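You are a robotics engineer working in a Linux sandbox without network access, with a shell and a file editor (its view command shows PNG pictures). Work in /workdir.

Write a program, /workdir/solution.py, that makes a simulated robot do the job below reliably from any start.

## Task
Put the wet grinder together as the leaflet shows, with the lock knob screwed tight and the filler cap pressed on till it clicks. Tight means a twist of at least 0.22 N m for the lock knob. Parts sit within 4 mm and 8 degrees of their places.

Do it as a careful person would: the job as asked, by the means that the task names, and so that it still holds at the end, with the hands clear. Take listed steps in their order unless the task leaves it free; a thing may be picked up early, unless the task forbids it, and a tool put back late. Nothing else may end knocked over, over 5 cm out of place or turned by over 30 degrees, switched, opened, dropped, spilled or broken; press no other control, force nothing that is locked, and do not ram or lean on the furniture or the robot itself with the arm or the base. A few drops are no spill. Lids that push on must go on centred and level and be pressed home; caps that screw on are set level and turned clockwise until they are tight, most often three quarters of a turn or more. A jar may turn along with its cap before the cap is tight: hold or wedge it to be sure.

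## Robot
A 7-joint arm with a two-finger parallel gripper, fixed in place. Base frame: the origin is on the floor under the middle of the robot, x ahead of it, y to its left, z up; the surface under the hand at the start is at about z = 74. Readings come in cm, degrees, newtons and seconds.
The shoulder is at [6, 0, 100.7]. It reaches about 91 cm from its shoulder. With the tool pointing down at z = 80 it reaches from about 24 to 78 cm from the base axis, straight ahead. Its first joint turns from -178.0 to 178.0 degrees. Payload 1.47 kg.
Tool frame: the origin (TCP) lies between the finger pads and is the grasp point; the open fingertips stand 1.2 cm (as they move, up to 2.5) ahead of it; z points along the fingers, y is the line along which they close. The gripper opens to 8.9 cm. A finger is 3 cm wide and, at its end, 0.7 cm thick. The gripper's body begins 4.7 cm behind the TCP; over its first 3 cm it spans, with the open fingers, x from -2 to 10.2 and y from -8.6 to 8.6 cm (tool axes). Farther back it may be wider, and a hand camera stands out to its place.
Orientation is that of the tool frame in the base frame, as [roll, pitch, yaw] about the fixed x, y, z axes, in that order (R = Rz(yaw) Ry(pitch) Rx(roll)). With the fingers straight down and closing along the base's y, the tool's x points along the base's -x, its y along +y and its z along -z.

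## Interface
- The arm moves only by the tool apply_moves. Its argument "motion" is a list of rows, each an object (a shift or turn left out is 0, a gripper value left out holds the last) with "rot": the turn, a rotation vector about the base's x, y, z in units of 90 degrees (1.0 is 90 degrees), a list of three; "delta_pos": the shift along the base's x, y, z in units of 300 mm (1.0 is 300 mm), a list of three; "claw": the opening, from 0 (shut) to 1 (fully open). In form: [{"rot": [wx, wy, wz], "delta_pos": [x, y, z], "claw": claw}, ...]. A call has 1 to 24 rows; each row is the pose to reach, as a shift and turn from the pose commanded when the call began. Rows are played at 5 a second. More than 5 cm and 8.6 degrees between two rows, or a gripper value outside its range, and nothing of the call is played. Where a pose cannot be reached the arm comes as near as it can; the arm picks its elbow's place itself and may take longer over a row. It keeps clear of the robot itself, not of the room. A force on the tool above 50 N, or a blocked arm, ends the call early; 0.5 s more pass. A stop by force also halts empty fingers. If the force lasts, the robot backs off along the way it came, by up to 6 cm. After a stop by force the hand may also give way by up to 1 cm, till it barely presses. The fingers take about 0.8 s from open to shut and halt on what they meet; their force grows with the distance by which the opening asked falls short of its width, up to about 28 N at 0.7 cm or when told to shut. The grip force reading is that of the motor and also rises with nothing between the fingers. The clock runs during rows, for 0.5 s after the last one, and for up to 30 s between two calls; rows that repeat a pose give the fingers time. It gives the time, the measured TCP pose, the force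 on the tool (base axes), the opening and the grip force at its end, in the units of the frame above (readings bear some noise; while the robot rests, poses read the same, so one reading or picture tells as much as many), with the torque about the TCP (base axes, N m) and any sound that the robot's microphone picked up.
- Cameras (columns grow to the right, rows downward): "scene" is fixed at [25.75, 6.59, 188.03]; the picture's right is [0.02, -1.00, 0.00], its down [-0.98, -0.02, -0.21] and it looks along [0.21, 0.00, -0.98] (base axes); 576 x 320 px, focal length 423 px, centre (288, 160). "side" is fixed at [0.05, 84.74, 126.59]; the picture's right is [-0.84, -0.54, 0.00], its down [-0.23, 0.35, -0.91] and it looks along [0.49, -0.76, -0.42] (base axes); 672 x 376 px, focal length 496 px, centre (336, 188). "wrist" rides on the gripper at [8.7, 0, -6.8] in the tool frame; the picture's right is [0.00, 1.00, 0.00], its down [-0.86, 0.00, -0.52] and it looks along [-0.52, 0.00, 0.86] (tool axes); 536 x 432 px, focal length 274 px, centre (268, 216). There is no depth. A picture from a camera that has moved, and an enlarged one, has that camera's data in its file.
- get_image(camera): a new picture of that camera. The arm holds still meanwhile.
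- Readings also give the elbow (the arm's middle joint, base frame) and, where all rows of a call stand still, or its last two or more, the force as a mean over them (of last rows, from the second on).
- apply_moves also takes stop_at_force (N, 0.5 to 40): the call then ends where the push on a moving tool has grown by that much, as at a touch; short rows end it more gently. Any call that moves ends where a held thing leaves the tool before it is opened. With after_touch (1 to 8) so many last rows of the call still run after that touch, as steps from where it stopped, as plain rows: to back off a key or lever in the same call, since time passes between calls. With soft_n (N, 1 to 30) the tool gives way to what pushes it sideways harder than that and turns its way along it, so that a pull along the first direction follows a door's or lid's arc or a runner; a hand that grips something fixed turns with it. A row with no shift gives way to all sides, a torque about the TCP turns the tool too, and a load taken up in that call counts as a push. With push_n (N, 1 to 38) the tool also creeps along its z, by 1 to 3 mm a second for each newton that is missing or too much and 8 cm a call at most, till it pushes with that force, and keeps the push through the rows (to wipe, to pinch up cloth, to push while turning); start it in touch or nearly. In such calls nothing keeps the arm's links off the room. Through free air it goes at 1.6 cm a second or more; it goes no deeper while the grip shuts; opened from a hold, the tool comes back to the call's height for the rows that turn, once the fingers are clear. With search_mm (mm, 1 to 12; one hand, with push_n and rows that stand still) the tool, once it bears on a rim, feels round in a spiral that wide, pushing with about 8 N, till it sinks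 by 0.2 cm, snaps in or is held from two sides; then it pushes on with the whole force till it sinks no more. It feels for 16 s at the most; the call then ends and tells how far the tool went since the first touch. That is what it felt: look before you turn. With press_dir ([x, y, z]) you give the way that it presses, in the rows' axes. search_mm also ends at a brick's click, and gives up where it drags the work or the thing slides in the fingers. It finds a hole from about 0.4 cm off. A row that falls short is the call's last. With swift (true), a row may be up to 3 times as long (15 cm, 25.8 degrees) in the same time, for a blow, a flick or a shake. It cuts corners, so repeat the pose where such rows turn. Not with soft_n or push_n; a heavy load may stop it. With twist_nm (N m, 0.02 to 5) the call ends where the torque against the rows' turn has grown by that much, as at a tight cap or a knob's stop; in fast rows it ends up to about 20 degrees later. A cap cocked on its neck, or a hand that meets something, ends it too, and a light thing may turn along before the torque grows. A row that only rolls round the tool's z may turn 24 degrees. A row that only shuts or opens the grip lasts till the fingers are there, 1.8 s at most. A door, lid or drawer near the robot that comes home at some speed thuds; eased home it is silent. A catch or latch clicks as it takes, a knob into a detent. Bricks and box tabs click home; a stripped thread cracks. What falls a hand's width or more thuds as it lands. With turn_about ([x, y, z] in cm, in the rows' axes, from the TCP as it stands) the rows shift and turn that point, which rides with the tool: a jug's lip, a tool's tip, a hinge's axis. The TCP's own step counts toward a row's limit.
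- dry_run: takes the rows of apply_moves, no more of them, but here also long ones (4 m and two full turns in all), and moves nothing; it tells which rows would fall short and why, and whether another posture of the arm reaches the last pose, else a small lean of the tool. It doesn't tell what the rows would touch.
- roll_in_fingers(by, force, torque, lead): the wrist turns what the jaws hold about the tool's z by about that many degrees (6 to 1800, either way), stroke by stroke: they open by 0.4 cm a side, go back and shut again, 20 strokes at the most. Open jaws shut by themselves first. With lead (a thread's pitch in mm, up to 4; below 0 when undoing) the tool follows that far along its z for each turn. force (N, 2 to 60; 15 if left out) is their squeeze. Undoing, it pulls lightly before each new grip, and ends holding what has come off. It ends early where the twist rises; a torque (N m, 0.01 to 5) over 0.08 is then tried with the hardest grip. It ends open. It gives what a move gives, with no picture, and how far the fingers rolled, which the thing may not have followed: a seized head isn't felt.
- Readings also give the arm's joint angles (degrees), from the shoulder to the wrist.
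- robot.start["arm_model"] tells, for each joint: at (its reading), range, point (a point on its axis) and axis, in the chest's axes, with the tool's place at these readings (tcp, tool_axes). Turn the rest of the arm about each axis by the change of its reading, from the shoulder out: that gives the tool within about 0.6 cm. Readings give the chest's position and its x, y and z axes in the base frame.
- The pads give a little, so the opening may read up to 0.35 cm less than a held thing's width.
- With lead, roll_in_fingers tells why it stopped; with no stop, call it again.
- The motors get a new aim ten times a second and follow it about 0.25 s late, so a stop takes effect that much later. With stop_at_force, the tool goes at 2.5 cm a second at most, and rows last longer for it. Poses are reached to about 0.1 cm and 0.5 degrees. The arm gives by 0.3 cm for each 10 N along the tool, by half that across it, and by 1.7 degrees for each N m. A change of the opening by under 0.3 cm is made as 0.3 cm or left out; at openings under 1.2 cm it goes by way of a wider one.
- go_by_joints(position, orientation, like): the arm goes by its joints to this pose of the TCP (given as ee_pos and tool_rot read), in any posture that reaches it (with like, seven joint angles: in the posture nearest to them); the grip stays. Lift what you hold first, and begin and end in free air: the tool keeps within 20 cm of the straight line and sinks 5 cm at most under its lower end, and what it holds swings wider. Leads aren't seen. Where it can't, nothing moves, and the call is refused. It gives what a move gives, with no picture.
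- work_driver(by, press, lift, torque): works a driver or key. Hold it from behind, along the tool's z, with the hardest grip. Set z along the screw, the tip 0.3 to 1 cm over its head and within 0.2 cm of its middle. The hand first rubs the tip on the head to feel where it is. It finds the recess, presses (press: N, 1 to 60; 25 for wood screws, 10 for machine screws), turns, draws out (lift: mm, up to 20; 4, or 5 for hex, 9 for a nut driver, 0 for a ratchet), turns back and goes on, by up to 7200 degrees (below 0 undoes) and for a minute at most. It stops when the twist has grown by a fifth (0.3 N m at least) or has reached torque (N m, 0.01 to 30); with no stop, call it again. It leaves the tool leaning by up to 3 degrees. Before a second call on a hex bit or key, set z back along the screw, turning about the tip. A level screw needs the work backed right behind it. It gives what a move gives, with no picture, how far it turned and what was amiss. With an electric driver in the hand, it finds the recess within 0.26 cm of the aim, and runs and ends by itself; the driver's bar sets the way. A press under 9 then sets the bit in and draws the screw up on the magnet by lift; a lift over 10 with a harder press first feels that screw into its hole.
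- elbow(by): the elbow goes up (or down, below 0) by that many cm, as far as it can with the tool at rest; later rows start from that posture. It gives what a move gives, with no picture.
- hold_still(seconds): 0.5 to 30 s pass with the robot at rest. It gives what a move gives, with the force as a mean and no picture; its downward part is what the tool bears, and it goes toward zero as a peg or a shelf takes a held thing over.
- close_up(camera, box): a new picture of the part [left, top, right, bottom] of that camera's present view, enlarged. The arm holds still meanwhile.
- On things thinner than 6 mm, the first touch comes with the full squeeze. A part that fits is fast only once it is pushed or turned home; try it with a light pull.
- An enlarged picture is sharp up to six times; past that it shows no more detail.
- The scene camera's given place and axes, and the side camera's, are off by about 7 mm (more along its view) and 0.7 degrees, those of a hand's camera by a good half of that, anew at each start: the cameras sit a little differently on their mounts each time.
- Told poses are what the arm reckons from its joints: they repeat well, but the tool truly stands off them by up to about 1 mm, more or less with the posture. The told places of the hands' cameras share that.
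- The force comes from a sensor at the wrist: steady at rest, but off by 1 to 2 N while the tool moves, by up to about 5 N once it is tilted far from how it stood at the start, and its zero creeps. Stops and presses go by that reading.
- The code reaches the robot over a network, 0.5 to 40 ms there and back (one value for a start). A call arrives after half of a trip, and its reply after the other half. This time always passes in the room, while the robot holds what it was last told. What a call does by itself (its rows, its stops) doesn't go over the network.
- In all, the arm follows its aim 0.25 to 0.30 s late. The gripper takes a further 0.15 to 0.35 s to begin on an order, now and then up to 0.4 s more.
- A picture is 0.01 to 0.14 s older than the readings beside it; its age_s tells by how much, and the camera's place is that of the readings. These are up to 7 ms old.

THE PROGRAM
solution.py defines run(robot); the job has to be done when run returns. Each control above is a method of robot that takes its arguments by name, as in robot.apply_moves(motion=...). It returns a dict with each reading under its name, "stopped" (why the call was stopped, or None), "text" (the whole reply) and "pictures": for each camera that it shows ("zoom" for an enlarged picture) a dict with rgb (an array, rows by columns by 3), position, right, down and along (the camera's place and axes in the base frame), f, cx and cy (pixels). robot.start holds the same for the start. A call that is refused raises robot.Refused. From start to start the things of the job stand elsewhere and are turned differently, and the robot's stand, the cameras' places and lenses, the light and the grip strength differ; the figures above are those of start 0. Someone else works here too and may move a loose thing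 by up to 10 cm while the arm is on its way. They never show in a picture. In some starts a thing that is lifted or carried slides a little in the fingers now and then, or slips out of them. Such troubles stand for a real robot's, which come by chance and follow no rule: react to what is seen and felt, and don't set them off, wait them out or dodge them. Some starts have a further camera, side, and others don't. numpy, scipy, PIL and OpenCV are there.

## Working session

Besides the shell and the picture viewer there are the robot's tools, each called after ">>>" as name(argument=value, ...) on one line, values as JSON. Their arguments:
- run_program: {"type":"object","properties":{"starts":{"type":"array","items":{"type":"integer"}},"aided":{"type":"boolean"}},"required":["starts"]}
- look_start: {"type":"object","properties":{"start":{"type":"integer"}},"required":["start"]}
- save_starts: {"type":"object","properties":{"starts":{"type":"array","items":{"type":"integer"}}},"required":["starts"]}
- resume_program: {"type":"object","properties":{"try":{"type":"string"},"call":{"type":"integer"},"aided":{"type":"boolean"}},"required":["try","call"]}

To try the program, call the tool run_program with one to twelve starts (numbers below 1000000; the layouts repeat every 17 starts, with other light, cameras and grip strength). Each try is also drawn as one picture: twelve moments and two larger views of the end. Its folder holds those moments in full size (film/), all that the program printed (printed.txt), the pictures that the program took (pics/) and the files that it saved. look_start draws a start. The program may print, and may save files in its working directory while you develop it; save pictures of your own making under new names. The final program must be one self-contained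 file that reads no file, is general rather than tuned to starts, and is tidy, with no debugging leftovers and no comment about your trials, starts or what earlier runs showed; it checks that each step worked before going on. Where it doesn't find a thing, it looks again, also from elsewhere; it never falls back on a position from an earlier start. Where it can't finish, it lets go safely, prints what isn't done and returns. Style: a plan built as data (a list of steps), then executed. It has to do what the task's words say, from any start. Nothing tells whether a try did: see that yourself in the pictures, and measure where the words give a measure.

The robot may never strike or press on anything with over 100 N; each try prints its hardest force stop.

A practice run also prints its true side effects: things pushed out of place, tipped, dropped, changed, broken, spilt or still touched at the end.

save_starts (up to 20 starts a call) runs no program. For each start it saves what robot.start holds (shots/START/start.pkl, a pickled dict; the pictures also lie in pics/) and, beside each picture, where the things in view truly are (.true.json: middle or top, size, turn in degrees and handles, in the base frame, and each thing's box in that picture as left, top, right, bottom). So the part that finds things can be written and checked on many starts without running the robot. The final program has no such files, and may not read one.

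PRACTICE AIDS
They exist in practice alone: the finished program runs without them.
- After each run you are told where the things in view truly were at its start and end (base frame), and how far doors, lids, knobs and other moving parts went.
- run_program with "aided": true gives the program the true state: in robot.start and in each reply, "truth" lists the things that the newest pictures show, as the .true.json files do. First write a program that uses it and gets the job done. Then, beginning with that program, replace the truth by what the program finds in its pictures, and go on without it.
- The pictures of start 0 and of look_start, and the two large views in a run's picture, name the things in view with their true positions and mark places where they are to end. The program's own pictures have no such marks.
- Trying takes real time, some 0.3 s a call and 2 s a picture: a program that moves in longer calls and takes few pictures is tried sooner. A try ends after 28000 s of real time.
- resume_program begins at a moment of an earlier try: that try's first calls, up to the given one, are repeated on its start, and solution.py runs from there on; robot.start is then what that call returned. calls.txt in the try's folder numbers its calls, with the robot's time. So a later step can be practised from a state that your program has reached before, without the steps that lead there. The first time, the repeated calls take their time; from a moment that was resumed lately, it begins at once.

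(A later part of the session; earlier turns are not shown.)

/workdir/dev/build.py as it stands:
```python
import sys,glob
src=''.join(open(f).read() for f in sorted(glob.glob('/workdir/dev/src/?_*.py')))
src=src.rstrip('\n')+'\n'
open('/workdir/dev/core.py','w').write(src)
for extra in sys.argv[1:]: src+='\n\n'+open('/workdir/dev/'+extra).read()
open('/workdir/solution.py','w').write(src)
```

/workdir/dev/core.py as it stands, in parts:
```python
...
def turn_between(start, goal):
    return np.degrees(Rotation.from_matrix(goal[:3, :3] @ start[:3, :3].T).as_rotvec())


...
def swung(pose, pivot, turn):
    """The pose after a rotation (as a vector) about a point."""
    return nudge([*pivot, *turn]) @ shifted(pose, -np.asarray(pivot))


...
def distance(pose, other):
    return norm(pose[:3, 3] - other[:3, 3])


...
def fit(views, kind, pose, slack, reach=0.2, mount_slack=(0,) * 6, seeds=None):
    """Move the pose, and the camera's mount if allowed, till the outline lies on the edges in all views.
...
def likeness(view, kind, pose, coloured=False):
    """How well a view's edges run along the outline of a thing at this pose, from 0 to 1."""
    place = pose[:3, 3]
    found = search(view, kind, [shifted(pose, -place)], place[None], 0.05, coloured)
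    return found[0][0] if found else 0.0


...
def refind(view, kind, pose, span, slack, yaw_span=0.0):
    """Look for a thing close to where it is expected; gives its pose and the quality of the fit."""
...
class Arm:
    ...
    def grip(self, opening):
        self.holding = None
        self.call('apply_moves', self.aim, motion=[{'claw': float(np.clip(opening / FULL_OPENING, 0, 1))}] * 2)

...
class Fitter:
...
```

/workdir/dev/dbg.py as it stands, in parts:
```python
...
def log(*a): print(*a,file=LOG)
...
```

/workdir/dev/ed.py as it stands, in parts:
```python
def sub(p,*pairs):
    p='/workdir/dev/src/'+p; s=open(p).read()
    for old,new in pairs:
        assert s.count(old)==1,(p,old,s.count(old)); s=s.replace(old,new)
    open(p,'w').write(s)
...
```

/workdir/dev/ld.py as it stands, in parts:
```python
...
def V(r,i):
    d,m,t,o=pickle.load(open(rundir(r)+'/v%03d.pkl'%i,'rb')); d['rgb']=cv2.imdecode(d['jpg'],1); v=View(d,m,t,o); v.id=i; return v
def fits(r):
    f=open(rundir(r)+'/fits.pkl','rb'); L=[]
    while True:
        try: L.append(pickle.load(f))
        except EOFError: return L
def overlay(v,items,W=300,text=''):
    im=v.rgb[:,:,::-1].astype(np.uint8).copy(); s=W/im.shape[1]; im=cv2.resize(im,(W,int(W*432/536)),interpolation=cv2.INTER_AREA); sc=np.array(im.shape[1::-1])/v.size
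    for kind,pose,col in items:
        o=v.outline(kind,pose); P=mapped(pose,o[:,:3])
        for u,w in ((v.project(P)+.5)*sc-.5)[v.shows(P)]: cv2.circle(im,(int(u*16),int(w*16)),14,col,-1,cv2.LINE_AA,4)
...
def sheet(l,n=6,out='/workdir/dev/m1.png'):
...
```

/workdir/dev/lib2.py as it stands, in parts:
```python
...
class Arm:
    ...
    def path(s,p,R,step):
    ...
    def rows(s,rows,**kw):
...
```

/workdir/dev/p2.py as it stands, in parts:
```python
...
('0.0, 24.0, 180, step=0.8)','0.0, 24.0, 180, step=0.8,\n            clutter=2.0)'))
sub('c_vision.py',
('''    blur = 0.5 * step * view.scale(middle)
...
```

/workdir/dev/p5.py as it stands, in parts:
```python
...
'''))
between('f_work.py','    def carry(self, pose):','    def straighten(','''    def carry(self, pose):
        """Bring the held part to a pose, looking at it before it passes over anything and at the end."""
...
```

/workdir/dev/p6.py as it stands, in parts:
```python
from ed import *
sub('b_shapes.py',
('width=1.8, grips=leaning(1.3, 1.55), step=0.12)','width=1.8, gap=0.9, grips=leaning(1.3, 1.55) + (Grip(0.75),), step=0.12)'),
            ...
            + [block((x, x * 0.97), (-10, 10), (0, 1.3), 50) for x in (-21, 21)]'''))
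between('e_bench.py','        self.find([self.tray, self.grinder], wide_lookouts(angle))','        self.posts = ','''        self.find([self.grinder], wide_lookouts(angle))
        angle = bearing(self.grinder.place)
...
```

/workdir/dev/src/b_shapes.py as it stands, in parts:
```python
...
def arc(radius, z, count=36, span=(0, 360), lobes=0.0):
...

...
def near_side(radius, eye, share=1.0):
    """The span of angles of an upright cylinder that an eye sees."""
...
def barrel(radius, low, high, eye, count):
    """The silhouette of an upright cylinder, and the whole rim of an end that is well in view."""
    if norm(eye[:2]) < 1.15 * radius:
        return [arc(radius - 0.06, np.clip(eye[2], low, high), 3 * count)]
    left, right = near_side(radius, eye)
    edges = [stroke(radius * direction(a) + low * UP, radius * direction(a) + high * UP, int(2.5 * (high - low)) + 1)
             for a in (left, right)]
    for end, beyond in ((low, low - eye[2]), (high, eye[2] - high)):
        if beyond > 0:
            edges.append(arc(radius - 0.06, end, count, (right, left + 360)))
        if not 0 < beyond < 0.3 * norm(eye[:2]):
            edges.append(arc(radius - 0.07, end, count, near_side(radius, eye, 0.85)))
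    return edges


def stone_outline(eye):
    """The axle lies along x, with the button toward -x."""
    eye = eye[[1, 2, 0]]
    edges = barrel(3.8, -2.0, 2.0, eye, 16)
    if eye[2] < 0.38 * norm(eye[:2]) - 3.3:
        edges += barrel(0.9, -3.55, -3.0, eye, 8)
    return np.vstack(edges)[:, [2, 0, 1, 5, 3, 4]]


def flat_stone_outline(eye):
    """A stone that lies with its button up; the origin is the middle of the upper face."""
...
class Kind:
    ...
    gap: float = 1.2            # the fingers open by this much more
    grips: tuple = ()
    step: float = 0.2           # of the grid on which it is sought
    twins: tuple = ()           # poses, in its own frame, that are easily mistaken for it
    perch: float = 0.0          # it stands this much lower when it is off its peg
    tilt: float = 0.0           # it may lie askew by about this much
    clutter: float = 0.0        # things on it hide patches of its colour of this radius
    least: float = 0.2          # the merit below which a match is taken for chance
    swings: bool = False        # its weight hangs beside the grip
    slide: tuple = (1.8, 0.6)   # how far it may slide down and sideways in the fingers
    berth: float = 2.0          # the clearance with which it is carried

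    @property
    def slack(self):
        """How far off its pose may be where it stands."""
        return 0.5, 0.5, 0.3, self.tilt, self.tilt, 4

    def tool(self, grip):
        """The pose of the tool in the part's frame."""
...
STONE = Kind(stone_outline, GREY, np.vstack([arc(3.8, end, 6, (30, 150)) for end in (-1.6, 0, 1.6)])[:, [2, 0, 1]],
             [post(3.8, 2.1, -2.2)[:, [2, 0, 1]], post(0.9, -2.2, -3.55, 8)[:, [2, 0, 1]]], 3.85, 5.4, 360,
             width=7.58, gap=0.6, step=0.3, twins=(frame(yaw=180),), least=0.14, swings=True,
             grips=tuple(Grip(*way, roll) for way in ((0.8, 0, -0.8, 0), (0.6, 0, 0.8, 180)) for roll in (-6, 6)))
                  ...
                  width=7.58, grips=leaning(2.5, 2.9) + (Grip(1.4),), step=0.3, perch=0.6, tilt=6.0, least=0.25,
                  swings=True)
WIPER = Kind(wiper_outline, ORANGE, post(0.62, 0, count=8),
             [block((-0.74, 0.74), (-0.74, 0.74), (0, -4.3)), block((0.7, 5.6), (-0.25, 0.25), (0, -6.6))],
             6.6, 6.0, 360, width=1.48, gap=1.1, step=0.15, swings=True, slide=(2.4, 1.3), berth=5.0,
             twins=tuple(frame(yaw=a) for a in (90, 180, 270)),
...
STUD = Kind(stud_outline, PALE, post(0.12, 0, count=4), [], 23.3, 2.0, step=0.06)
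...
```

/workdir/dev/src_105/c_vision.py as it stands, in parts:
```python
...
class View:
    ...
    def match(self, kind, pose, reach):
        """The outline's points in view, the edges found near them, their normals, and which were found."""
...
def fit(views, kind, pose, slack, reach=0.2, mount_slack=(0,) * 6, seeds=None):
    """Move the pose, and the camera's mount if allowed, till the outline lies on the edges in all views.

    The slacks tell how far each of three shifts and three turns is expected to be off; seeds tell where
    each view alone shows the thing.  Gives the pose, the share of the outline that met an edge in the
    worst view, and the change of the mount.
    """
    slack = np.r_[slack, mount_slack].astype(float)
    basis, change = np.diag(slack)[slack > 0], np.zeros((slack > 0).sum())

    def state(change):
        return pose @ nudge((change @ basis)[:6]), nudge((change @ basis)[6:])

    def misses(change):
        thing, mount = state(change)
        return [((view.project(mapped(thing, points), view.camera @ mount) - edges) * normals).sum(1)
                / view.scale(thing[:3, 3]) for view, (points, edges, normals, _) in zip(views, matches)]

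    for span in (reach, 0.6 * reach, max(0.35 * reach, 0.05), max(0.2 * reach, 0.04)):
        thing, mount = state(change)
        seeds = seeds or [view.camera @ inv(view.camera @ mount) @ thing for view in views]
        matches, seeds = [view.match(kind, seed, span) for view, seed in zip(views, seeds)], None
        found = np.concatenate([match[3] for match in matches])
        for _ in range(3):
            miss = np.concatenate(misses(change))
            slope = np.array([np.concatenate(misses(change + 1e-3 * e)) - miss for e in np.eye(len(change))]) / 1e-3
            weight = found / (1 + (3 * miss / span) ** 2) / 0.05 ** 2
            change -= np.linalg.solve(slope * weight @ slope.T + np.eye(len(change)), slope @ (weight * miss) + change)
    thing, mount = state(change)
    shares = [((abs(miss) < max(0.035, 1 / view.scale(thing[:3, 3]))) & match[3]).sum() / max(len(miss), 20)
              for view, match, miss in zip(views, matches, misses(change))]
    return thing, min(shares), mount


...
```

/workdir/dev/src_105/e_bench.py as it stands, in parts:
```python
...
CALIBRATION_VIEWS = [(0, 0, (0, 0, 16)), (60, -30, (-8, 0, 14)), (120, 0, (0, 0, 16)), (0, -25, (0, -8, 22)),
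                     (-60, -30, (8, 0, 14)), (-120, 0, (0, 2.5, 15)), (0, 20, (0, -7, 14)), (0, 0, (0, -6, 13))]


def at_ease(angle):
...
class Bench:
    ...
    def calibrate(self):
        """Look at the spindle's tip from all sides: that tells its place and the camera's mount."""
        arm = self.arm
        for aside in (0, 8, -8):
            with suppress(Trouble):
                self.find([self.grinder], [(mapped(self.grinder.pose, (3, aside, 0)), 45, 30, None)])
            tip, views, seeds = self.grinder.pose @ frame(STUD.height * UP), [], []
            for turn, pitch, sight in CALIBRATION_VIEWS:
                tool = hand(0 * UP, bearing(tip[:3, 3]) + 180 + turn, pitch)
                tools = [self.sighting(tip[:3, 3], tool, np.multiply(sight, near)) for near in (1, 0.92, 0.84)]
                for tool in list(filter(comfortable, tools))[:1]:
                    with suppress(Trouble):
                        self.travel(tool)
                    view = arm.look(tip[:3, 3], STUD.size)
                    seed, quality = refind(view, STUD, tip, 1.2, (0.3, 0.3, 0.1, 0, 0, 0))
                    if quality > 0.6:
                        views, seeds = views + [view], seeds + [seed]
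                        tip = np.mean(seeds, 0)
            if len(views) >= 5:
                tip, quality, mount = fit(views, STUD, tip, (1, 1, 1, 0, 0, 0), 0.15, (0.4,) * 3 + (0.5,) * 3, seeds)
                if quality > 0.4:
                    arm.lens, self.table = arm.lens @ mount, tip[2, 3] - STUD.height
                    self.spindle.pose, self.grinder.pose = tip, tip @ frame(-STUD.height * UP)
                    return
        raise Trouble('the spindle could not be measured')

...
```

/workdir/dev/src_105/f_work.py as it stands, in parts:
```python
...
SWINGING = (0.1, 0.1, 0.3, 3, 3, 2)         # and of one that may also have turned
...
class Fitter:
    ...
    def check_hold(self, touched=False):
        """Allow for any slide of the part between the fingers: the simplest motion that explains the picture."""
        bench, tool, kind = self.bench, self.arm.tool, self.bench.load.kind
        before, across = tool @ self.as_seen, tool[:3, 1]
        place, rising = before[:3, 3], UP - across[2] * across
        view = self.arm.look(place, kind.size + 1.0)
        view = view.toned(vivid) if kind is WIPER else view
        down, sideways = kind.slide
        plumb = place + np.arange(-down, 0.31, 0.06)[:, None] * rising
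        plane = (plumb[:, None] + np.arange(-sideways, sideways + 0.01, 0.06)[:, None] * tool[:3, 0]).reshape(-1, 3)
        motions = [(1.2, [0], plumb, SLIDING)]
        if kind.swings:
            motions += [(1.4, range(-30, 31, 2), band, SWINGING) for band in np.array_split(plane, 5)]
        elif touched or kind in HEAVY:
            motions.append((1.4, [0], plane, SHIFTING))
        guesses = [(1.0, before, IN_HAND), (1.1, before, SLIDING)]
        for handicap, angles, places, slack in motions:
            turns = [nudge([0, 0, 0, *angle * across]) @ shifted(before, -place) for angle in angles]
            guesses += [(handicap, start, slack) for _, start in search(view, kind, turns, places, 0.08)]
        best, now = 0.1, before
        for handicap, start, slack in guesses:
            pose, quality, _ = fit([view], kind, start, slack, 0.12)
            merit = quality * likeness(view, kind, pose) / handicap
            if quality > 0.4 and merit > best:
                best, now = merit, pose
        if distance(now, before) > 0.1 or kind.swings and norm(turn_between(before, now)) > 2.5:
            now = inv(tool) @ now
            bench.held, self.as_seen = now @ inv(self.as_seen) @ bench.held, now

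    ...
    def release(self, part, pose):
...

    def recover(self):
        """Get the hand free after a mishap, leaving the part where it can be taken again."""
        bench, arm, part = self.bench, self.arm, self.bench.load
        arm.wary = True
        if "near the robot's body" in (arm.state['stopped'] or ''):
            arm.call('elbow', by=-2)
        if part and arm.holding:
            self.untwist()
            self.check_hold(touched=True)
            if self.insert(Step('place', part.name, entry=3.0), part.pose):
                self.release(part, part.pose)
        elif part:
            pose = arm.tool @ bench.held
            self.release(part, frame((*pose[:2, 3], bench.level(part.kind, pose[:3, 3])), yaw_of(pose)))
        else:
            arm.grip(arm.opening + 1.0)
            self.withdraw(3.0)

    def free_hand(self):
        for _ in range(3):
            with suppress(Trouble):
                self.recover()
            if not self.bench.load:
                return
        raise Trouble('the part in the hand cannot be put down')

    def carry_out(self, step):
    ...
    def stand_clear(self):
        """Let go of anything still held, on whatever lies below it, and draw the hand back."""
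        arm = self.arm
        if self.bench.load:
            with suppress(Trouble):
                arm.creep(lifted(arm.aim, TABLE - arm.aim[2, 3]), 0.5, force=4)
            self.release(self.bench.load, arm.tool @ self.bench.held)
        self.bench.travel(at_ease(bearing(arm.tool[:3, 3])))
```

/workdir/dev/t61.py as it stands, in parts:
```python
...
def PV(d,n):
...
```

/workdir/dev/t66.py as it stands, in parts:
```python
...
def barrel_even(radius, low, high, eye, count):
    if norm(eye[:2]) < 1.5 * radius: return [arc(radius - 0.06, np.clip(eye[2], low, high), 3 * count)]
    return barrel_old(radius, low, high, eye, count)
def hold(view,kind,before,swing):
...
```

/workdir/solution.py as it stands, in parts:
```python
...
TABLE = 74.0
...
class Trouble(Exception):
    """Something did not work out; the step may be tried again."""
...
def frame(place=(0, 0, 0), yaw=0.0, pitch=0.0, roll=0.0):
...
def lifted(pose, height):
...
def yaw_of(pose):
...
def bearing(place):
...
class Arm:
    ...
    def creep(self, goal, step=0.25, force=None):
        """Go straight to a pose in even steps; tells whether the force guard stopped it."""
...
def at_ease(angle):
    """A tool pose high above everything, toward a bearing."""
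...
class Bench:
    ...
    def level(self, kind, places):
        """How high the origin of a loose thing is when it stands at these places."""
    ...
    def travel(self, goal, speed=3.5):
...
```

View /workdir/dev/m2.png

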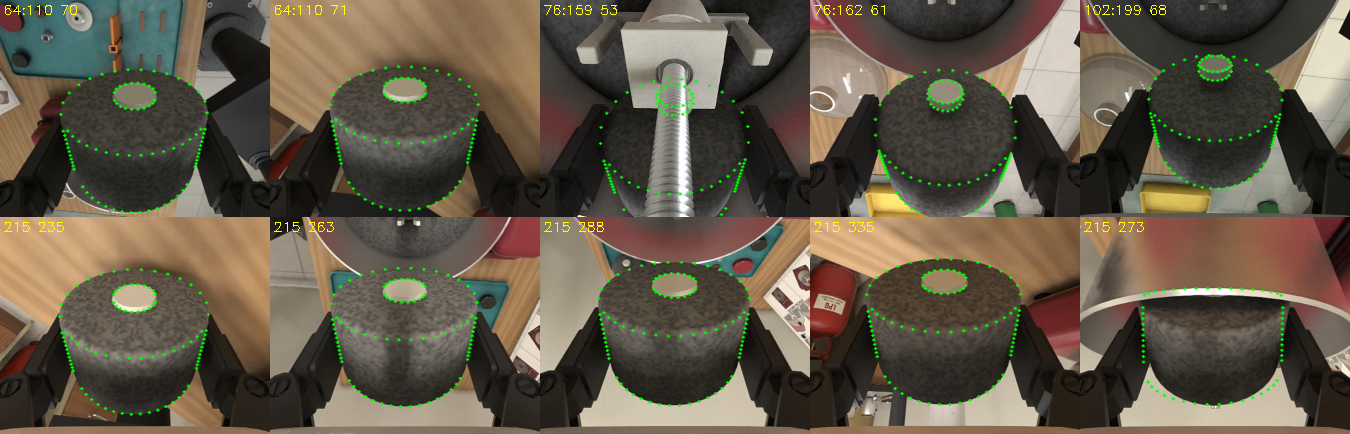

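```bash
cd /workdir/dev; cat > e1.py <<'E'
from ed import *
sub('b_shapes.py',
("    if norm(eye[:2]) < 1.15 * radius:\n","    if norm(eye[:2]) < 1.5 * radius:\n"),
('''    """The axle lies along x, with the button toward -x."""''','''    """The axle lies along x, with the button toward -x and a low cap on the other face."""'''),
('''        edges += barrel(0.9, -3.55, -3.0, eye, 8)
''','''        edges += barrel(0.9, -3.55, -3.0, eye, 8)
    if eye[2] > 0.3 * norm(eye[:2]) + 2.3:
        left, right = near_side(1.1, eye)
        edges += [arc(1.1, 2.3, 10, (right, left + 360)), arc(1.1, 2.02, 10, (left, right))]
'''),
("    swings: bool = False        # its weight hangs beside the grip\n","    swing: int = 0              # how far it may turn in the fingers, as its weight hangs beside the grip\n"),
("least=0.14, swings=True,","least=0.14, swing=16,"),
("                  swings=True)","                  swing=30)"),
("step=0.15, swings=True,","step=0.15, swing=30,"))
sub('f_work.py',
("""        if kind.swings:
            motions += [(1.4, range(-30, 31, 2), band, SWINGING) for band in np.array_split(plane, 5)]
""","""        if kind.swing:
            swings = range(-kind.swing, kind.swing + 1, 2)
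            motions += [(1.4, swings, band, SWINGING) for band in np.array_split(plane, 5)]
"""),
("or kind.swings and","or kind.swing and"),
("""        elif part:
            pose = arm.tool @ bench.held
            self.release(part, frame((*pose[:2, 3], bench.level(part.kind, pose[:3, 3])), yaw_of(pose)))
        else:
""","""        elif part:
            self.let_go()
        else:
"""),
("""    def recover(self):
""","""    def let_go(self):
        \"\"\"Open the fingers, after setting anything still held down on whatever lies below it.\"\"\"
        bench, arm, part = self.bench, self.arm, self.bench.load
        if arm.holding:
            with suppress(Trouble):
                arm.creep(lifted(arm.aim, TABLE - arm.aim[2, 3]), 0.5, force=4)
        pose = arm.tool @ bench.held
        self.release(part, frame((*pose[:2, 3], bench.level(part.kind, pose[:3, 3])), yaw_of(pose)))

    def recover(self):
"""),
("""        raise Trouble('the part in the hand cannot be put down')
""","""        self.let_go()
"""),
("""        \"\"\"Let go of anything still held, on whatever lies below it, and draw the hand back.\"\"\"
        arm = self.arm
        if self.bench.load:
            with suppress(Trouble):
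                arm.creep(lifted(arm.aim, TABLE - arm.aim[2, 3]), 0.5, force=4)
            self.release(self.bench.load, arm.tool @ self.bench.held)
        self.bench.travel(at_ease(bearing(arm.tool[:3, 3])))
""","""        if self.bench.load:
            self.let_go()
        self.bench.travel(at_ease(bearing(self.arm.tool[:3, 3])))
"""))
E
python e1.py; python build.py; awk 'length>120' ../solution.py; grep -n "swings" ../solution.py; ls ../runs/105_start220/pics/*.png | xargs -n1 basename | head -75 | tr '\n' ' '; python mg.py 105_start220 1 75 m1.png
```

```text
1277:            swings = range(-kind.swing, kind.swing + 1, 2)
1278:            motions += [(1.4, swings, band, SWINGING) for band in np.array_split(plane, 5)]
000_scene.png 000_side.png 000_wrist.png 001_scene.png 005_zoom.png 007_zoom.png 010_zoom.png 012_zoom.png 015_zoom.png 017_zoom.png 020_zoom.png 024_zoom.png 026_zoom.png 029_zoom.png 033_zoom.png 035_zoom.png 037_zoom.png 040_zoom.png 042_zoom.png 045_zoom.png 049_zoom.png 051_zoom.png 054_zoom.png 058_zoom.png 060_zoom.png 062_zoom.png 065_zoom.png 067_zoom.png 070_zoom.png 074_zoom.png 076_zoom.png 079_zoom.png 083_zoom.png 085_zoom.png 088_scene.png 092_zoom.png 095_zoom.png 097_zoom.png 100_zoom.png 102_zoom.png 104_zoom.png 107_zoom.png 109_zoom.png 113_zoom.png 115_zoom.png 118_zoom.png 121_zoom.png 123_zoom.png 126_zoom.png 128_zoom.png 130_zoom.png 133_zoom.png 136_zoom.png 139_zoom.png 141_zoom.png 144_zoom.png 147_zoom.png 149_zoom.png 151_zoom.png 154_zoom.png 156_zoom.png 159_zoom.png 162_zoom.png 164_zoom.png 167_zoom.png 169_zoom.png 173_scene.png 176_zoom.png 178_zoom.png 181_zoom.png 183_zoom.png 185_zoom.png 187_zoom.png 190_zoom.png 192_zoom.png xargs: basename: terminated by signal 13
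```

View /workdir/dev/m1.png

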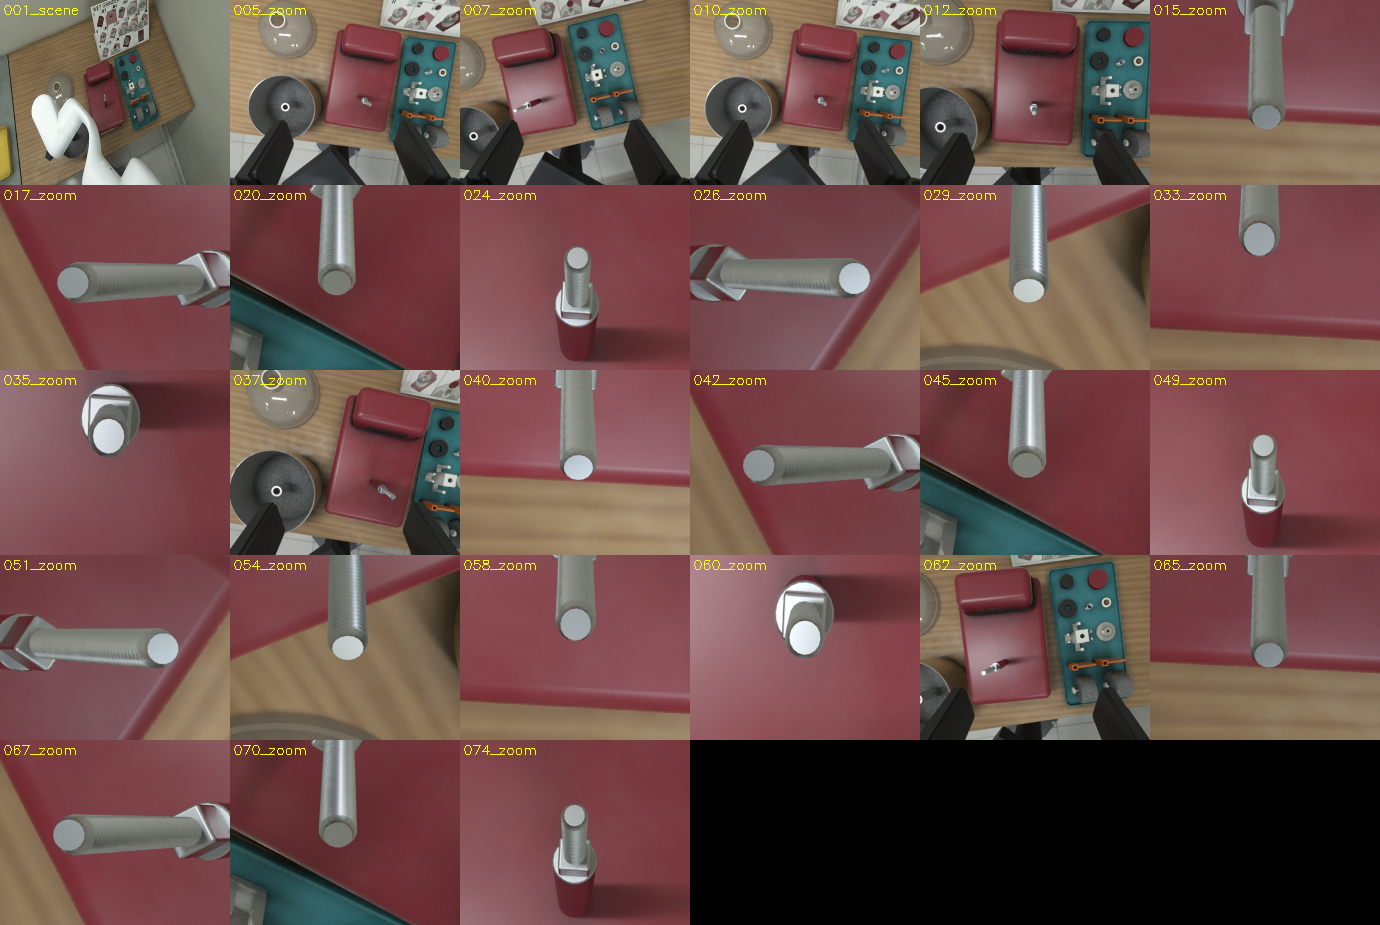

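```bash
cd /workdir/dev; cat > t68.py <<'E'
from t61 import *
tiles=[]
for ids in ((15,17,20,24,26,29,33,35),(40,42,45,49,51,54,58,60),(65,67,70,74,76,79,83,85)):
    views=[PV('105_start220',n) for n in ids]
    tip=frame((38.65,33.1,97.3)); seeds=[];vs=[]
    for v,n in zip(views,ids):
        v.opening=8.89; s,q=refind(v,STUD,tip,1.2,(0.3,0.3,0.1,0,0,0)); print(n,s[:3,3],'%.2f'%q,'lk %.2f'%likeness(v,STUD,s))
        if ids[0]==15: tiles.append(overlay(v,[(STUD,s,(0,255,0))],330,str(n)))
        if q>0.6: seeds.append(s); vs.append(v); tip=np.mean(seeds,0)
    t,q,mount=fit(vs,STUD,tip,(1,1,1,0,0,0),0.15,(0.4,)*3+(0.5,)*3,seeds); print(len(vs),q,t[:3,3],mount[:3,3],turn_between(np.eye(4),mount))
    for k in range(len(vs)):
        t,q,mount=fit(vs[:k]+vs[k+1:],STUD,tip,(1,1,1,0,0,0),0.15,(0.4,)*3+(0.5,)*3,seeds[:k]+seeds[k+1:]); print('  without',k,'%.2f'%q,t[:3,3],mount[:3,3])
sheet(tiles,4,'m2.png')
E
python t68.py
```

```text
15 [38.32 33.07 97.31] 0.65 lk 0.52
17 [37.66 32.69 97.32] 0.53 lk 0.56
20 [38.62 32.86 97.32] 0.59 lk 0.59
24 [38.79 33.45 97.32] 1.00 lk 0.73
26 [38.36 32.3  97.32] 0.62 lk 0.61
29 [38.64 33.51 97.32] 0.59 lk 0.59
33 [38.93 33.57 97.33] 0.91 lk 0.69
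35 [38.84 33.58 97.33] 0.58 lk 0.77
4 0.9705882352941176 [38.53 32.94 97.41] [0.2  0.05 1.32] [ 0.05  0.16 -0.58]
  without 0 1.00 [38.4  33.1  97.35] [-0.09  0.12  1.1 ]
  without 1 0.97 [38.58 33.15 97.73] [0.05 0.03 1.18]
  without 2 1.00 [38.73 33.38 97.4 ] [ 0.03 -0.32  1.16]
  without 3 1.00 [38.23 33.08 97.87] [-0.01  0.33  0.46]
40 [38.41 33.07 97.31] 0.65 lk 0.65
42 [37.62 32.69 97.32] 0.62 lk 0.56
45 [38.59 32.87 97.33] 0.65 lk 0.59
49 [38.76 33.46 97.33] 1.00 lk 0.74
51 [38.34 32.4  97.33] 0.65 lk 0.65
54 [38.59 33.46 97.33] 0.62 lk 0.58
58 [38.93 33.59 97.34] 0.88 lk 0.70
60 [38.86 33.52 97.34] 0.62 lk 0.78
8 0.5882352941176471 [38.56 33.04 97.34] [ 0.08 -0.09  1.36] [-0.06  0.2  -0.03]
  without 0 0.59 [38.56 33.04 97.34] [ 0.08 -0.09  1.35]
  without 1 0.94 [38.57 33.04 97.32] [ 0.09 -0.11  1.34]
  without 2 0.59 [38.56 33.05 97.34] [ 0.08 -0.08  1.36]
  without 3 0.97 [38.56 33.05 97.33] [ 0.01 -0.1   1.34]
  without 4 1.00 [38.56 33.04 97.35] [ 0.09 -0.08  1.36]
  without 5 0.94 [38.58 33.04 97.33] [ 0.1  -0.09  1.34]
  without 6 0.59 [38.56 33.04 97.35] [ 0.09 -0.09  1.34]
  without 7 0.56 [38.56 33.04 97.34] [ 0.08 -0.1   1.35]
65 [38.41 33.06 97.31] 0.59 lk 0.58
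67 [37.59 32.72 97.31] 0.53 lk 0.53
70 [38.58 32.89 97.31] 0.62 lk 0.57
74 [38.75 33.43 97.32] 1.00 lk 0.74
76 [38.33 32.28 97.32] 0.62 lk 0.59
79 [38.6  33.48 97.32] 0.56 lk 0.63
83 [38.93 33.62 97.33] 0.91 lk 0.69
85 [38.89 33.54 97.33] 0.58 lk 0.76
4 0.9411764705882353 [38.55 33.03 97.31] [ 0.12 -0.06  1.4 ] [0.07 0.02 0.1 ]
  without 0 1.00 [38.36 33.08 97.25] [-0.04  0.12  1.2 ]
  without 1 0.97 [38.55 33.05 97.41] [ 0.12 -0.06  1.36]
  without 2 0.97 [38.68 33.07 97.23] [0.2  0.   1.03]
  without 3 0.97 [38.35 33.01 98.17] [0.07 0.13 0.34]
```

View /workdir/dev/m2.png

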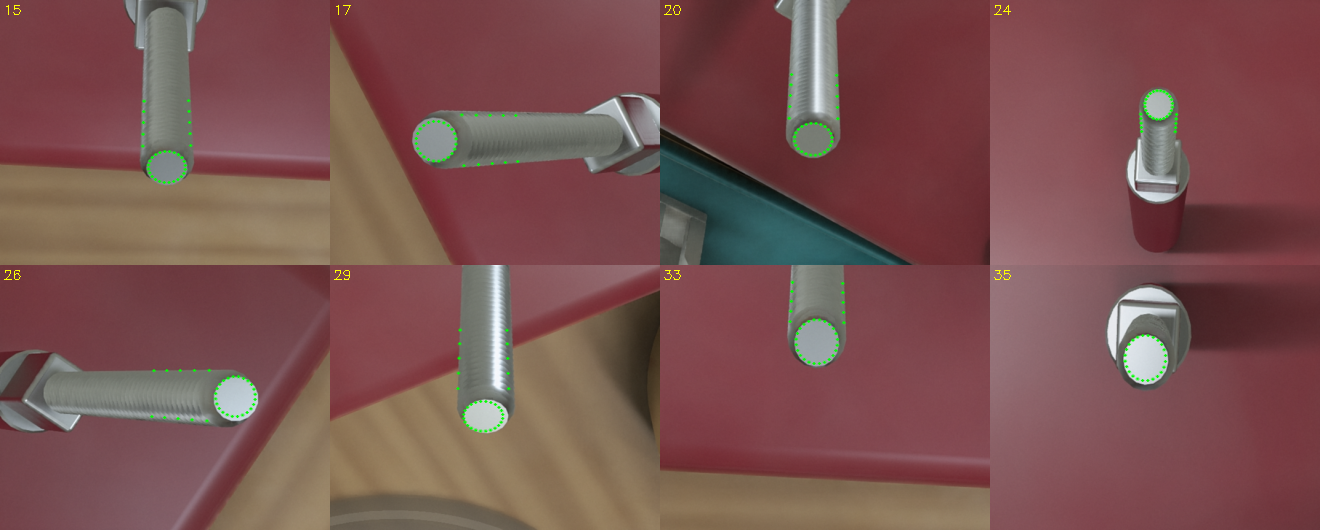

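```bash
cd /workdir/dev; cat > t69.py <<'E'
from t61 import *
def cal(views,tip,slack,ms):
    seeds=[];vs=[];Q=[]
    for v in views:
        s,q=refind(v,STUD,tip,1.2,slack); Q.append(q)
        if q>0.6: seeds.append(s); vs.append(v); tip=np.mean(seeds,0)
    if len(vs)<5: return len(vs),np.array(Q),None,None,None
    t,q,mount=fit(vs,STUD,tip,(1,1,1,0,0,0),0.15,ms,seeds); return len(vs),np.array(Q),q,t[:3,3],mount[:3,3]
OLD=((0.3,0.3,0.1,0,0,0),(0.4,)*3+(0.5,)*3); NEW=((0.8,0.8,0.8,0,0,0),(0.4,0.4,0.8,0.5,0.5,0.5))
for ids in ((15,17,20,24,26,29,33,35),(40,42,45,49,51,54,58,60),(65,67,70,74,76,79,83,85)):
    views=[PV('105_start220',n) for n in ids]
    for v in views: v.opening=8.89
    print(cal(views,frame((38.65,33.1,97.3)),*NEW))
seen=set(); rows=[]
for d in sorted(glob.glob('/workdir/runs/*/log.txt'))[::-1]:
    d=os.path.dirname(d); n=int(os.path.basename(d)[:3]); s=d.split('start')[1]
    if n<57 or s in seen: continue
    r='%d:%s'%(n,s)
    try: F=[f for f in fits(r) if f[0]=='STUD']
    except Exception: continue
    k=next((i for i,f in enumerate(F) if len(f[1])>1),None)
    if k is None: continue
    seen.add(s); views=[V(r,f[1][0]) for f in F[:k]]; tip=F[0][2]
    a,b=cal(views,tip,*OLD),cal(views,tip,*NEW)
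    rows.append((a[0],b[0],a[1].min(),b[1].min(),a[2],b[2],norm(a[3]-b[3]),norm(a[4]-b[4]),a[4][2]))
    if rows[-1][6]>0.03 or b[0]<a[0] or b[2]<0.7: print(r,np.array(rows[-1]))
A=np.array(rows); print(len(A),'\nmin',A.min(0),'\nmed',np.median(A,0),'\nmax',A.max(0),'std z',A[:,8].std())
E
python t69.py
```

```text
(8, array([1.  , 1.  , 0.97, 1.  , 1.  , 1.  , 1.  , 1.  ]), np.float64(0.4117647058823529), array([38.57, 33.02, 97.38]), array([ 0.12, -0.06,  1.31]))
(8, array([1.  , 1.  , 0.97, 1.  , 0.97, 1.  , 1.  , 1.  ]), np.float64(0.6176470588235294), array([38.56, 33.04, 97.34]), array([ 0.08, -0.09,  1.36]))
(8, array([1., 1., 1., 1., 1., 1., 1., 1.]), np.float64(0.9166666666666666), array([38.56, 33.03, 97.32]), array([ 0.13, -0.04,  1.39]))
75:150 [8.   8.   0.91 1.   0.5  0.5  0.   0.   0.95]
64:110 [8.   8.   0.91 0.97 0.62 0.67 0.   0.   0.88]
52 
min [ 7.    7.    0.71  0.88  0.5   0.5   0.    0.   -1.08] 
med [ 8.    8.    0.97  0.97  0.97  0.97  0.    0.   -0.04] 
max [8.   8.   1.   1.   1.   1.   0.   0.01 0.95] std z 0.5087538436697239
```

```bash
cd /workdir/dev; cat > e1.py <<'E'
from ed import *
sub('c_vision.py',
("        matches, seeds = [view.match(kind, seed, span) for view, seed in zip(views, seeds)], None\n",
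 "        matches, seeds = [view.match(kind, seed, span) for view, seed in zip(views, seeds)], None\n"),
("        for _ in range(3):\n            miss =","        for _ in range(max(3, 2 * len(views) - 1)):\n            miss ="))
sub('c_vision.py',("range(max(3, 2 * len(views) - 1))","range(12 if any(mount_slack) else 3)"))
sub('e_bench.py',
("refind(view, STUD, tip, 1.2, (0.3, 0.3, 0.1, 0, 0, 0))","refind(view, STUD, tip, 1.5, (0.8, 0.8, 0.8, 0, 0, 0))"),
("0.15, (0.4,) * 3 + (0.5,) * 3, seeds)","0.15, MOUNT_SLACK, seeds)"),
("(0, 0, (0, -6, 13))]\n","(0, 0, (0, -6, 13))]\nMOUNT_SLACK = (0.4, 0.4, 0.8, 0.5, 0.5, 0.5)\n"))
E
python e1.py; python build.py; sed -i 's/refind(v,STUD,tip,1.2,slack)/refind(v,STUD,tip,1.5 if slack[0]>0.5 else 1.2,slack)/' t69.py; python t69.py
```

```text
(8, array([1.  , 1.  , 0.97, 1.  , 1.  , 1.  , 1.  , 1.  ]), np.float64(0.38235294117647056), array([38.57, 33.02, 97.38]), array([ 0.11, -0.06,  1.31]))
(8, array([1.  , 1.  , 0.97, 1.  , 0.97, 1.  , 1.  , 1.  ]), np.float64(0.5882352941176471), array([38.56, 33.04, 97.34]), array([ 0.08, -0.09,  1.36]))
(8, array([1.  , 1.  , 1.  , 1.  , 0.97, 1.  , 1.  , 1.  ]), np.float64(0.9117647058823529), array([38.56, 33.04, 97.32]), array([ 0.13, -0.04,  1.39]))
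75:150 [8.   8.   0.91 1.   0.5  0.5  0.   0.   0.95]
64:110 [8.   8.   0.91 0.97 0.62 0.62 0.   0.   0.88]
57:119 [ 7.    7.    0.88  0.97  0.62  0.68  0.    0.01 -0.58]
52 
min [ 7.    7.    0.71  0.85  0.5   0.5   0.    0.   -1.08] 
med [ 8.    8.    0.97  0.97  0.97  0.97  0.    0.   -0.04] 
max [8.   8.   1.   1.   1.   1.   0.   0.01 0.95] std z 0.5085592351007211
```

```bash
cd /workdir/dev; cat > e1.py <<'E'
from ed import *
sub('c_vision.py',("range(12 if any(mount_slack) else 3)","range(3)"))
E
python e1.py; python build.py; cat > t70.py <<'E'
from t61 import *
from copy import copy
def go(views,tip):
    seeds=[]
    for v in views:
        s,q=refind(v,STUD,tip,1.5,(0.8,0.8,0.8,0,0,0)); seeds.append(s); tip=np.mean(seeds,0)
    t,q,mount=fit(views,STUD,tip,(1,1,1,0,0,0),0.15,MOUNT_SLACK,seeds); out=[]
    for v in views:
        w=copy(v); w.camera=v.camera@mount; s,qq=refind(w,STUD,t,0.3,(0.3,0.3,0,0,0,0)); out.append(distance(s,t))
    print('%.2f'%q,np.array(out)*10,'mm')
for ids in ((15,17,20,24,26,29,33,35),(40,42,45,49,51,54,58,60),(65,67,70,74,76,79,83,85)):
    views=[PV('105_start220',n) for n in ids]
    for v in views: v.opening=8.89
    go(views,frame((38.65,33.1,97.3)))
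for r in ('75:150','64:110','102:199'):
    F=[f for f in fits(r) if f[0]=='STUD']; k=next(i for i,f in enumerate(F) if len(f[1])>1); go([V(r,f[1][0]) for f in F[:k]],F[0][2])
E
python t70.py
```

```text
0.41 [0.81 0.24 0.05 0.04 0.12 0.04 0.03 0.57] mm
0.59 [0.02 0.03 0.15 0.   0.61 0.12 0.03 0.07] mm
0.88 [0.04 0.06 0.1  0.03 0.22 0.09 0.03 0.31] mm
0.50 [0.07 0.04 0.15 0.02 0.05 0.1  0.03 0.59] mm
0.67 [0.16 0.09 0.25 0.02 0.08 0.11 0.07 0.37] mm
1.00 [0.14 0.02 0.1  0.03 0.03 0.13 0.06 0.08] mm
```

```bash
cd /workdir/dev; cat > e1.py <<'E'
from ed import *
sub('c_vision.py',("return thing, min(shares), mount","return thing, np.mean(shares), mount"),
("""the share of the outline that met an edge in the
    worst view, and the change of the mount.""","""the share of the outline that met an edge,
    and the change of the mount."""))
sub('e_bench.py',("""seeds)
                if quality > 0.4:""","""seeds)
                if quality > 0.7:"""))
E
python e1.py; python build.py; python t69.py; awk 'length>120' ../solution.py; cat resume.py x_slide.py; ls ../runs | tail -20
```

```text
(8, array([1.  , 1.  , 0.97, 1.  , 1.  , 1.  , 1.  , 1.  ]), np.float64(0.8514093137254901), array([38.57, 33.02, 97.38]), array([ 0.12, -0.06,  1.31]))
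(8, array([1.  , 1.  , 0.97, 1.  , 0.97, 1.  , 1.  , 1.  ]), np.float64(0.9485294117647058), array([38.56, 33.04, 97.34]), array([ 0.08, -0.09,  1.36]))
(8, array([1.  , 1.  , 1.  , 1.  , 0.97, 1.  , 1.  , 1.  ]), np.float64(0.9748774509803921), array([38.56, 33.03, 97.32]), array([ 0.13, -0.04,  1.39]))
52 
min [ 7.    7.    0.71  0.85  0.93  0.93  0.    0.   -1.08] 
med [ 8.    8.    0.97  0.97  1.    1.    0.    0.   -0.04] 
max [8.   8.   1.   1.   1.   1.   0.   0.01 0.95] std z 0.5087538436697239
import sys,glob,re,subprocess
r,k=sys.argv[1],int(sys.argv[2]); a,_,b=r.partition(':'); d=glob.glob('/workdir/runs/%03d_start%s'%(int(a),b or '*'))[0]
n=int(re.search(r'STEP %d .* robot calls (\d+)'%k,open(d+'/log.txt').read()).group(1))
import os
base=int(open(d+'/base.txt').read()) if os.path.exists(d+'/base.txt') else 0
n+=base
open('/workdir/dev/x_res.py','w').write("""
_DIR='%s'; _S=pickle.load(open(_DIR+'/state%02d.pkl','rb')); _K=%d; open('base.txt','w').write('%d')
_ai=Arm.__init__
def ai(self,robot):
    st=dict(robot.start); st['pictures']=robot.get_image(camera='wrist')['pictures']
    if 'ee_pos' not in st: st.update({k:v for k,v in robot.hold_still(seconds=0.5).items() if k!='pictures'})
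    robot.start=st; _ai(self,robot)
Arm.__init__=ai
def sv(self):
    self.arm.lens,self.posts,self.table=_S['lens'],[p if len(p)==4 else frame((*p.mean(0)[:2],74)) for p in _S['posts']],_S['table']
    for t in (*self.parts,self.tray,self.grinder,self.spindle): t.pose,t.seated=_S['things'][t.name]
    self.vacated=_S.get('vacated')
Bench.survey=sv
_STOP=%s
"""%(d,k,k,n,os.environ.get("STOP",99)))
subprocess.run(['python','/workdir/dev/build.py','dbg.py','x_res.py']+sys.argv[3:])
print(d[9:],n, open(d+'/calls.txt').read().count('\n'))
_pk=Fitter.pick; _rng=np.random.default_rng(int(time.time()*1000)%100000)
def pick(self,part,grip,top_view):
    if part.kind is not WIPER or part.disturbed: return _pk(self,part,grip,top_view)
    dz,dx,dp=_rng.uniform(0.3,1.6),_rng.uniform(-0.7,0.7),_rng.uniform(2,17)
    nominal=inv(WIPER.tool(grip))
    for s in (1,-1):
        g=Grip(grip.depth-dz,grip.pitch+s*dp,float(np.clip(grip.offset+dx,-1.1,1.1)),grip.heading)
        if (turn_between(nominal,inv(WIPER.tool(g)))[1]>0)==(grip.heading==0): break
    _pk(self,part,g,top_view)
    b=self.bench; true=self.as_seen; E=true@inv(b.held)
    pickle.dump((COUNT[0],true,E@nominal),open('inj%03d.pkl'%COUNT[0],'wb'))
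    log('  HELD injected',(b.held-nominal)[:3,3],turn_between(nominal,b.held))
    b.held,self.as_seen=nominal,E@nominal
Fitter.pick=pick

103_start205
103_start206
103_start207
103_start208
103_start209
103_start210
103_start211
104_start206
105_start212
105_start213
105_start214
105_start215
105_start216
105_start217
105_start218
105_start219
105_start220
105_start221
105_start222
105_start223
```

```bash
cd /workdir/dev; cat > x_false.py <<'E'
_pk=Fitter.pick; _N=[0]
def pick(self,part,grip,top_view):
    _pk(self,part,grip,top_view)
    if part.kind is STONE and not _N[0]:
        _N[0]=1; b=self.bench; b.held=swung(b.held,b.held[:3,3]+(0,0,0.0),np.array([0,25.0*(1 if grip.heading else -1),0])); b.held[2,3]-=0.5; log('  HELD injected')
Fitter.pick=pick
E
STOP=6 python resume.py 104:206 6 x_false.py
```

```text
runs/104_start206 230 270
```

View /workdir/runs/105_start223/film.png

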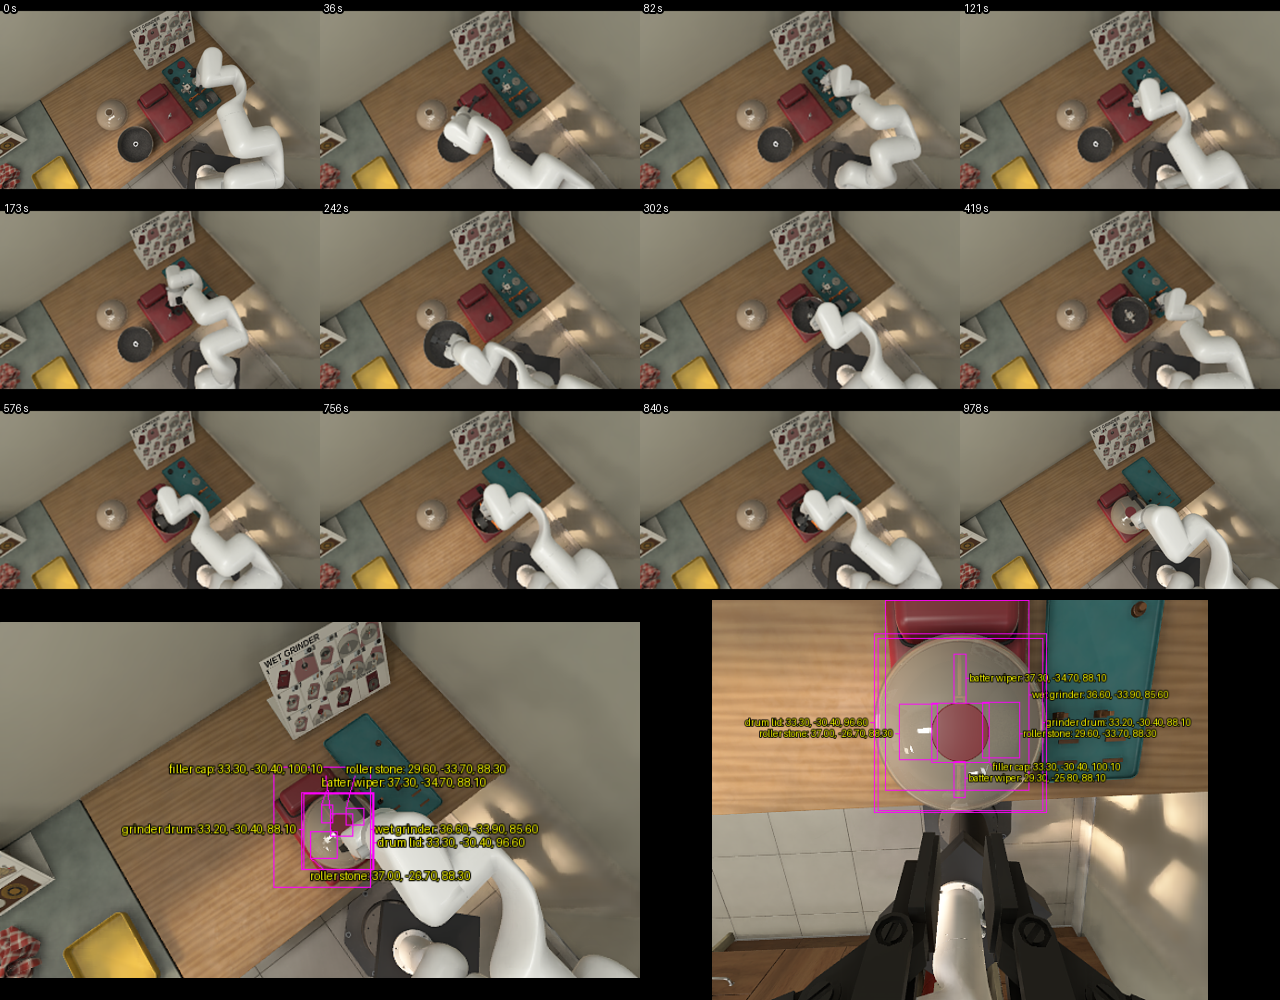

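>>> resume_program(try="runs/104_start206", call=230)

```text
start 206: the program ran to its end; ended at 887 s after 200 calls; force stops 0; side effects: none; picture: runs/107_start206/film.png
truly, at the start (base frame, cm): wet grinder middle [36.6, -33.9, 85.6], turned -137.0 degrees; drive ring middle [31.8, -58.0, 75.0], turned -135.0 degrees; grinder drum middle [50.9, -12.0, 79.4], turned -135.0 degrees; nylon washer middle [23.7, -66.1, 75.4], turned -135.0 degrees; roller holder middle [24.4, -52.7, 77.3], turned -135.0 degrees; roller stone middle [14.6, -41.3, 78.2], turned -135.0 degrees; batter wiper middle [19.3, -46.5, 77.7], turned 135.0 degrees; roller stone middle [8.0, -47.9, 78.2], turned -135.0 degrees; batter wiper middle [13.6, -52.1, 77.7], turned 135.0 degrees; pressure plate middle [18.2, -59.5, 75.2], turned -135.0 degrees; steel spring middle [27.0, -62.1, 75.3], turned -135.0 degrees; drum lid middle [71.0, -28.5, 77.9], turned -138.0 degrees; lock knob middle [36.8, -63.6, 75.5], turned -135.0 degrees; filler cap middle [29.8, -70.1, 75.1], turned -135.0 degrees; teal tray middle [21.6, -55.5, 76.7], turned -135.0 degrees
truly, at the end (base frame, cm): wet grinder middle [36.6, -33.9, 85.6], turned -137.0 degrees; drive ring middle [33.3, -30.2, 82.1], turned -96.0 degrees; grinder drum middle [33.3, -30.2, 88.1], turned -153.0 degrees; nylon washer middle [33.3, -30.2, 91.3], turned -97.0 degrees; roller holder middle [33.2, -30.2, 89.4], turned -135.0 degrees; roller stone middle [36.8, -26.5, 88.3], turned 47.0 degrees; batter wiper middle [19.4, -46.6, 77.7], turned 135.0 degrees; roller stone middle [29.6, -33.9, 88.3], turned -135.0 degrees; batter wiper middle [13.7, -52.3, 77.7], turned 135.0 degrees; pressure plate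 middle [18.3, -59.7, 75.2], turned -135.0 degrees; steel spring middle [27.1, -62.2, 75.3], turned -135.0 degrees; drum lid middle [71.0, -28.5, 77.9], turned -138.0 degrees; lock knob middle [36.9, -63.7, 75.5], turned -135.0 degrees; filler cap middle [29.9, -70.2, 75.1], turned -135.0 degrees
place second stone: it does not go on
Giving up: stop.  Not done: place first wiper, place second wiper, place pressure plate, place spring, place lock knob, tighten lock knob, place lid, place filler cap, press filler cap
```

```bash
cd /workdir/dev; grep -E "^(>|!|  SLIDE|  HELD|  SEEN)" ../runs/107_start206/log.txt | awk '{printf "%s %s; ",$1,$2}'; echo; python build.py; cp ../solution.py clean_108.py; rm -rf src_108; cp -r src src_108; md5sum ../solution.py
```

```text
> locate; > transfer; > choose; > pick; HELD first; HELD injected; > lift; > sight; > check_hold; > check_hold; > lower; > check_hold; > check_hold; > check_hold; > sight; > check_hold; > check_hold; > lower; > check_hold; > check_hold; > check_hold; > sight; > check_hold; > check_hold; > lower; > check_hold; > check_hold; > check_hold; ! transfer; > recover; > check_hold; > check_hold; > check_hold; > lower; > check_hold; > check_hold; > check_hold; > recover; > check_hold; > check_hold; > lower; > check_hold; > check_hold; > check_hold; > recover; > check_hold; > check_hold; > check_hold; > lower; > check_hold; > check_hold; > check_hold; > release; > locate; > transfer; > choose; > pick; HELD first; > lift; > check_hold; > check_hold; > lower; > release; > locate; > transfer; > choose; > pick; HELD first; > lift; > sight; > check_hold; > check_hold; > lower; > release; > sits; SEEN True; 
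b134d48a467a267543948f08bd278e26  ../solution.py
```

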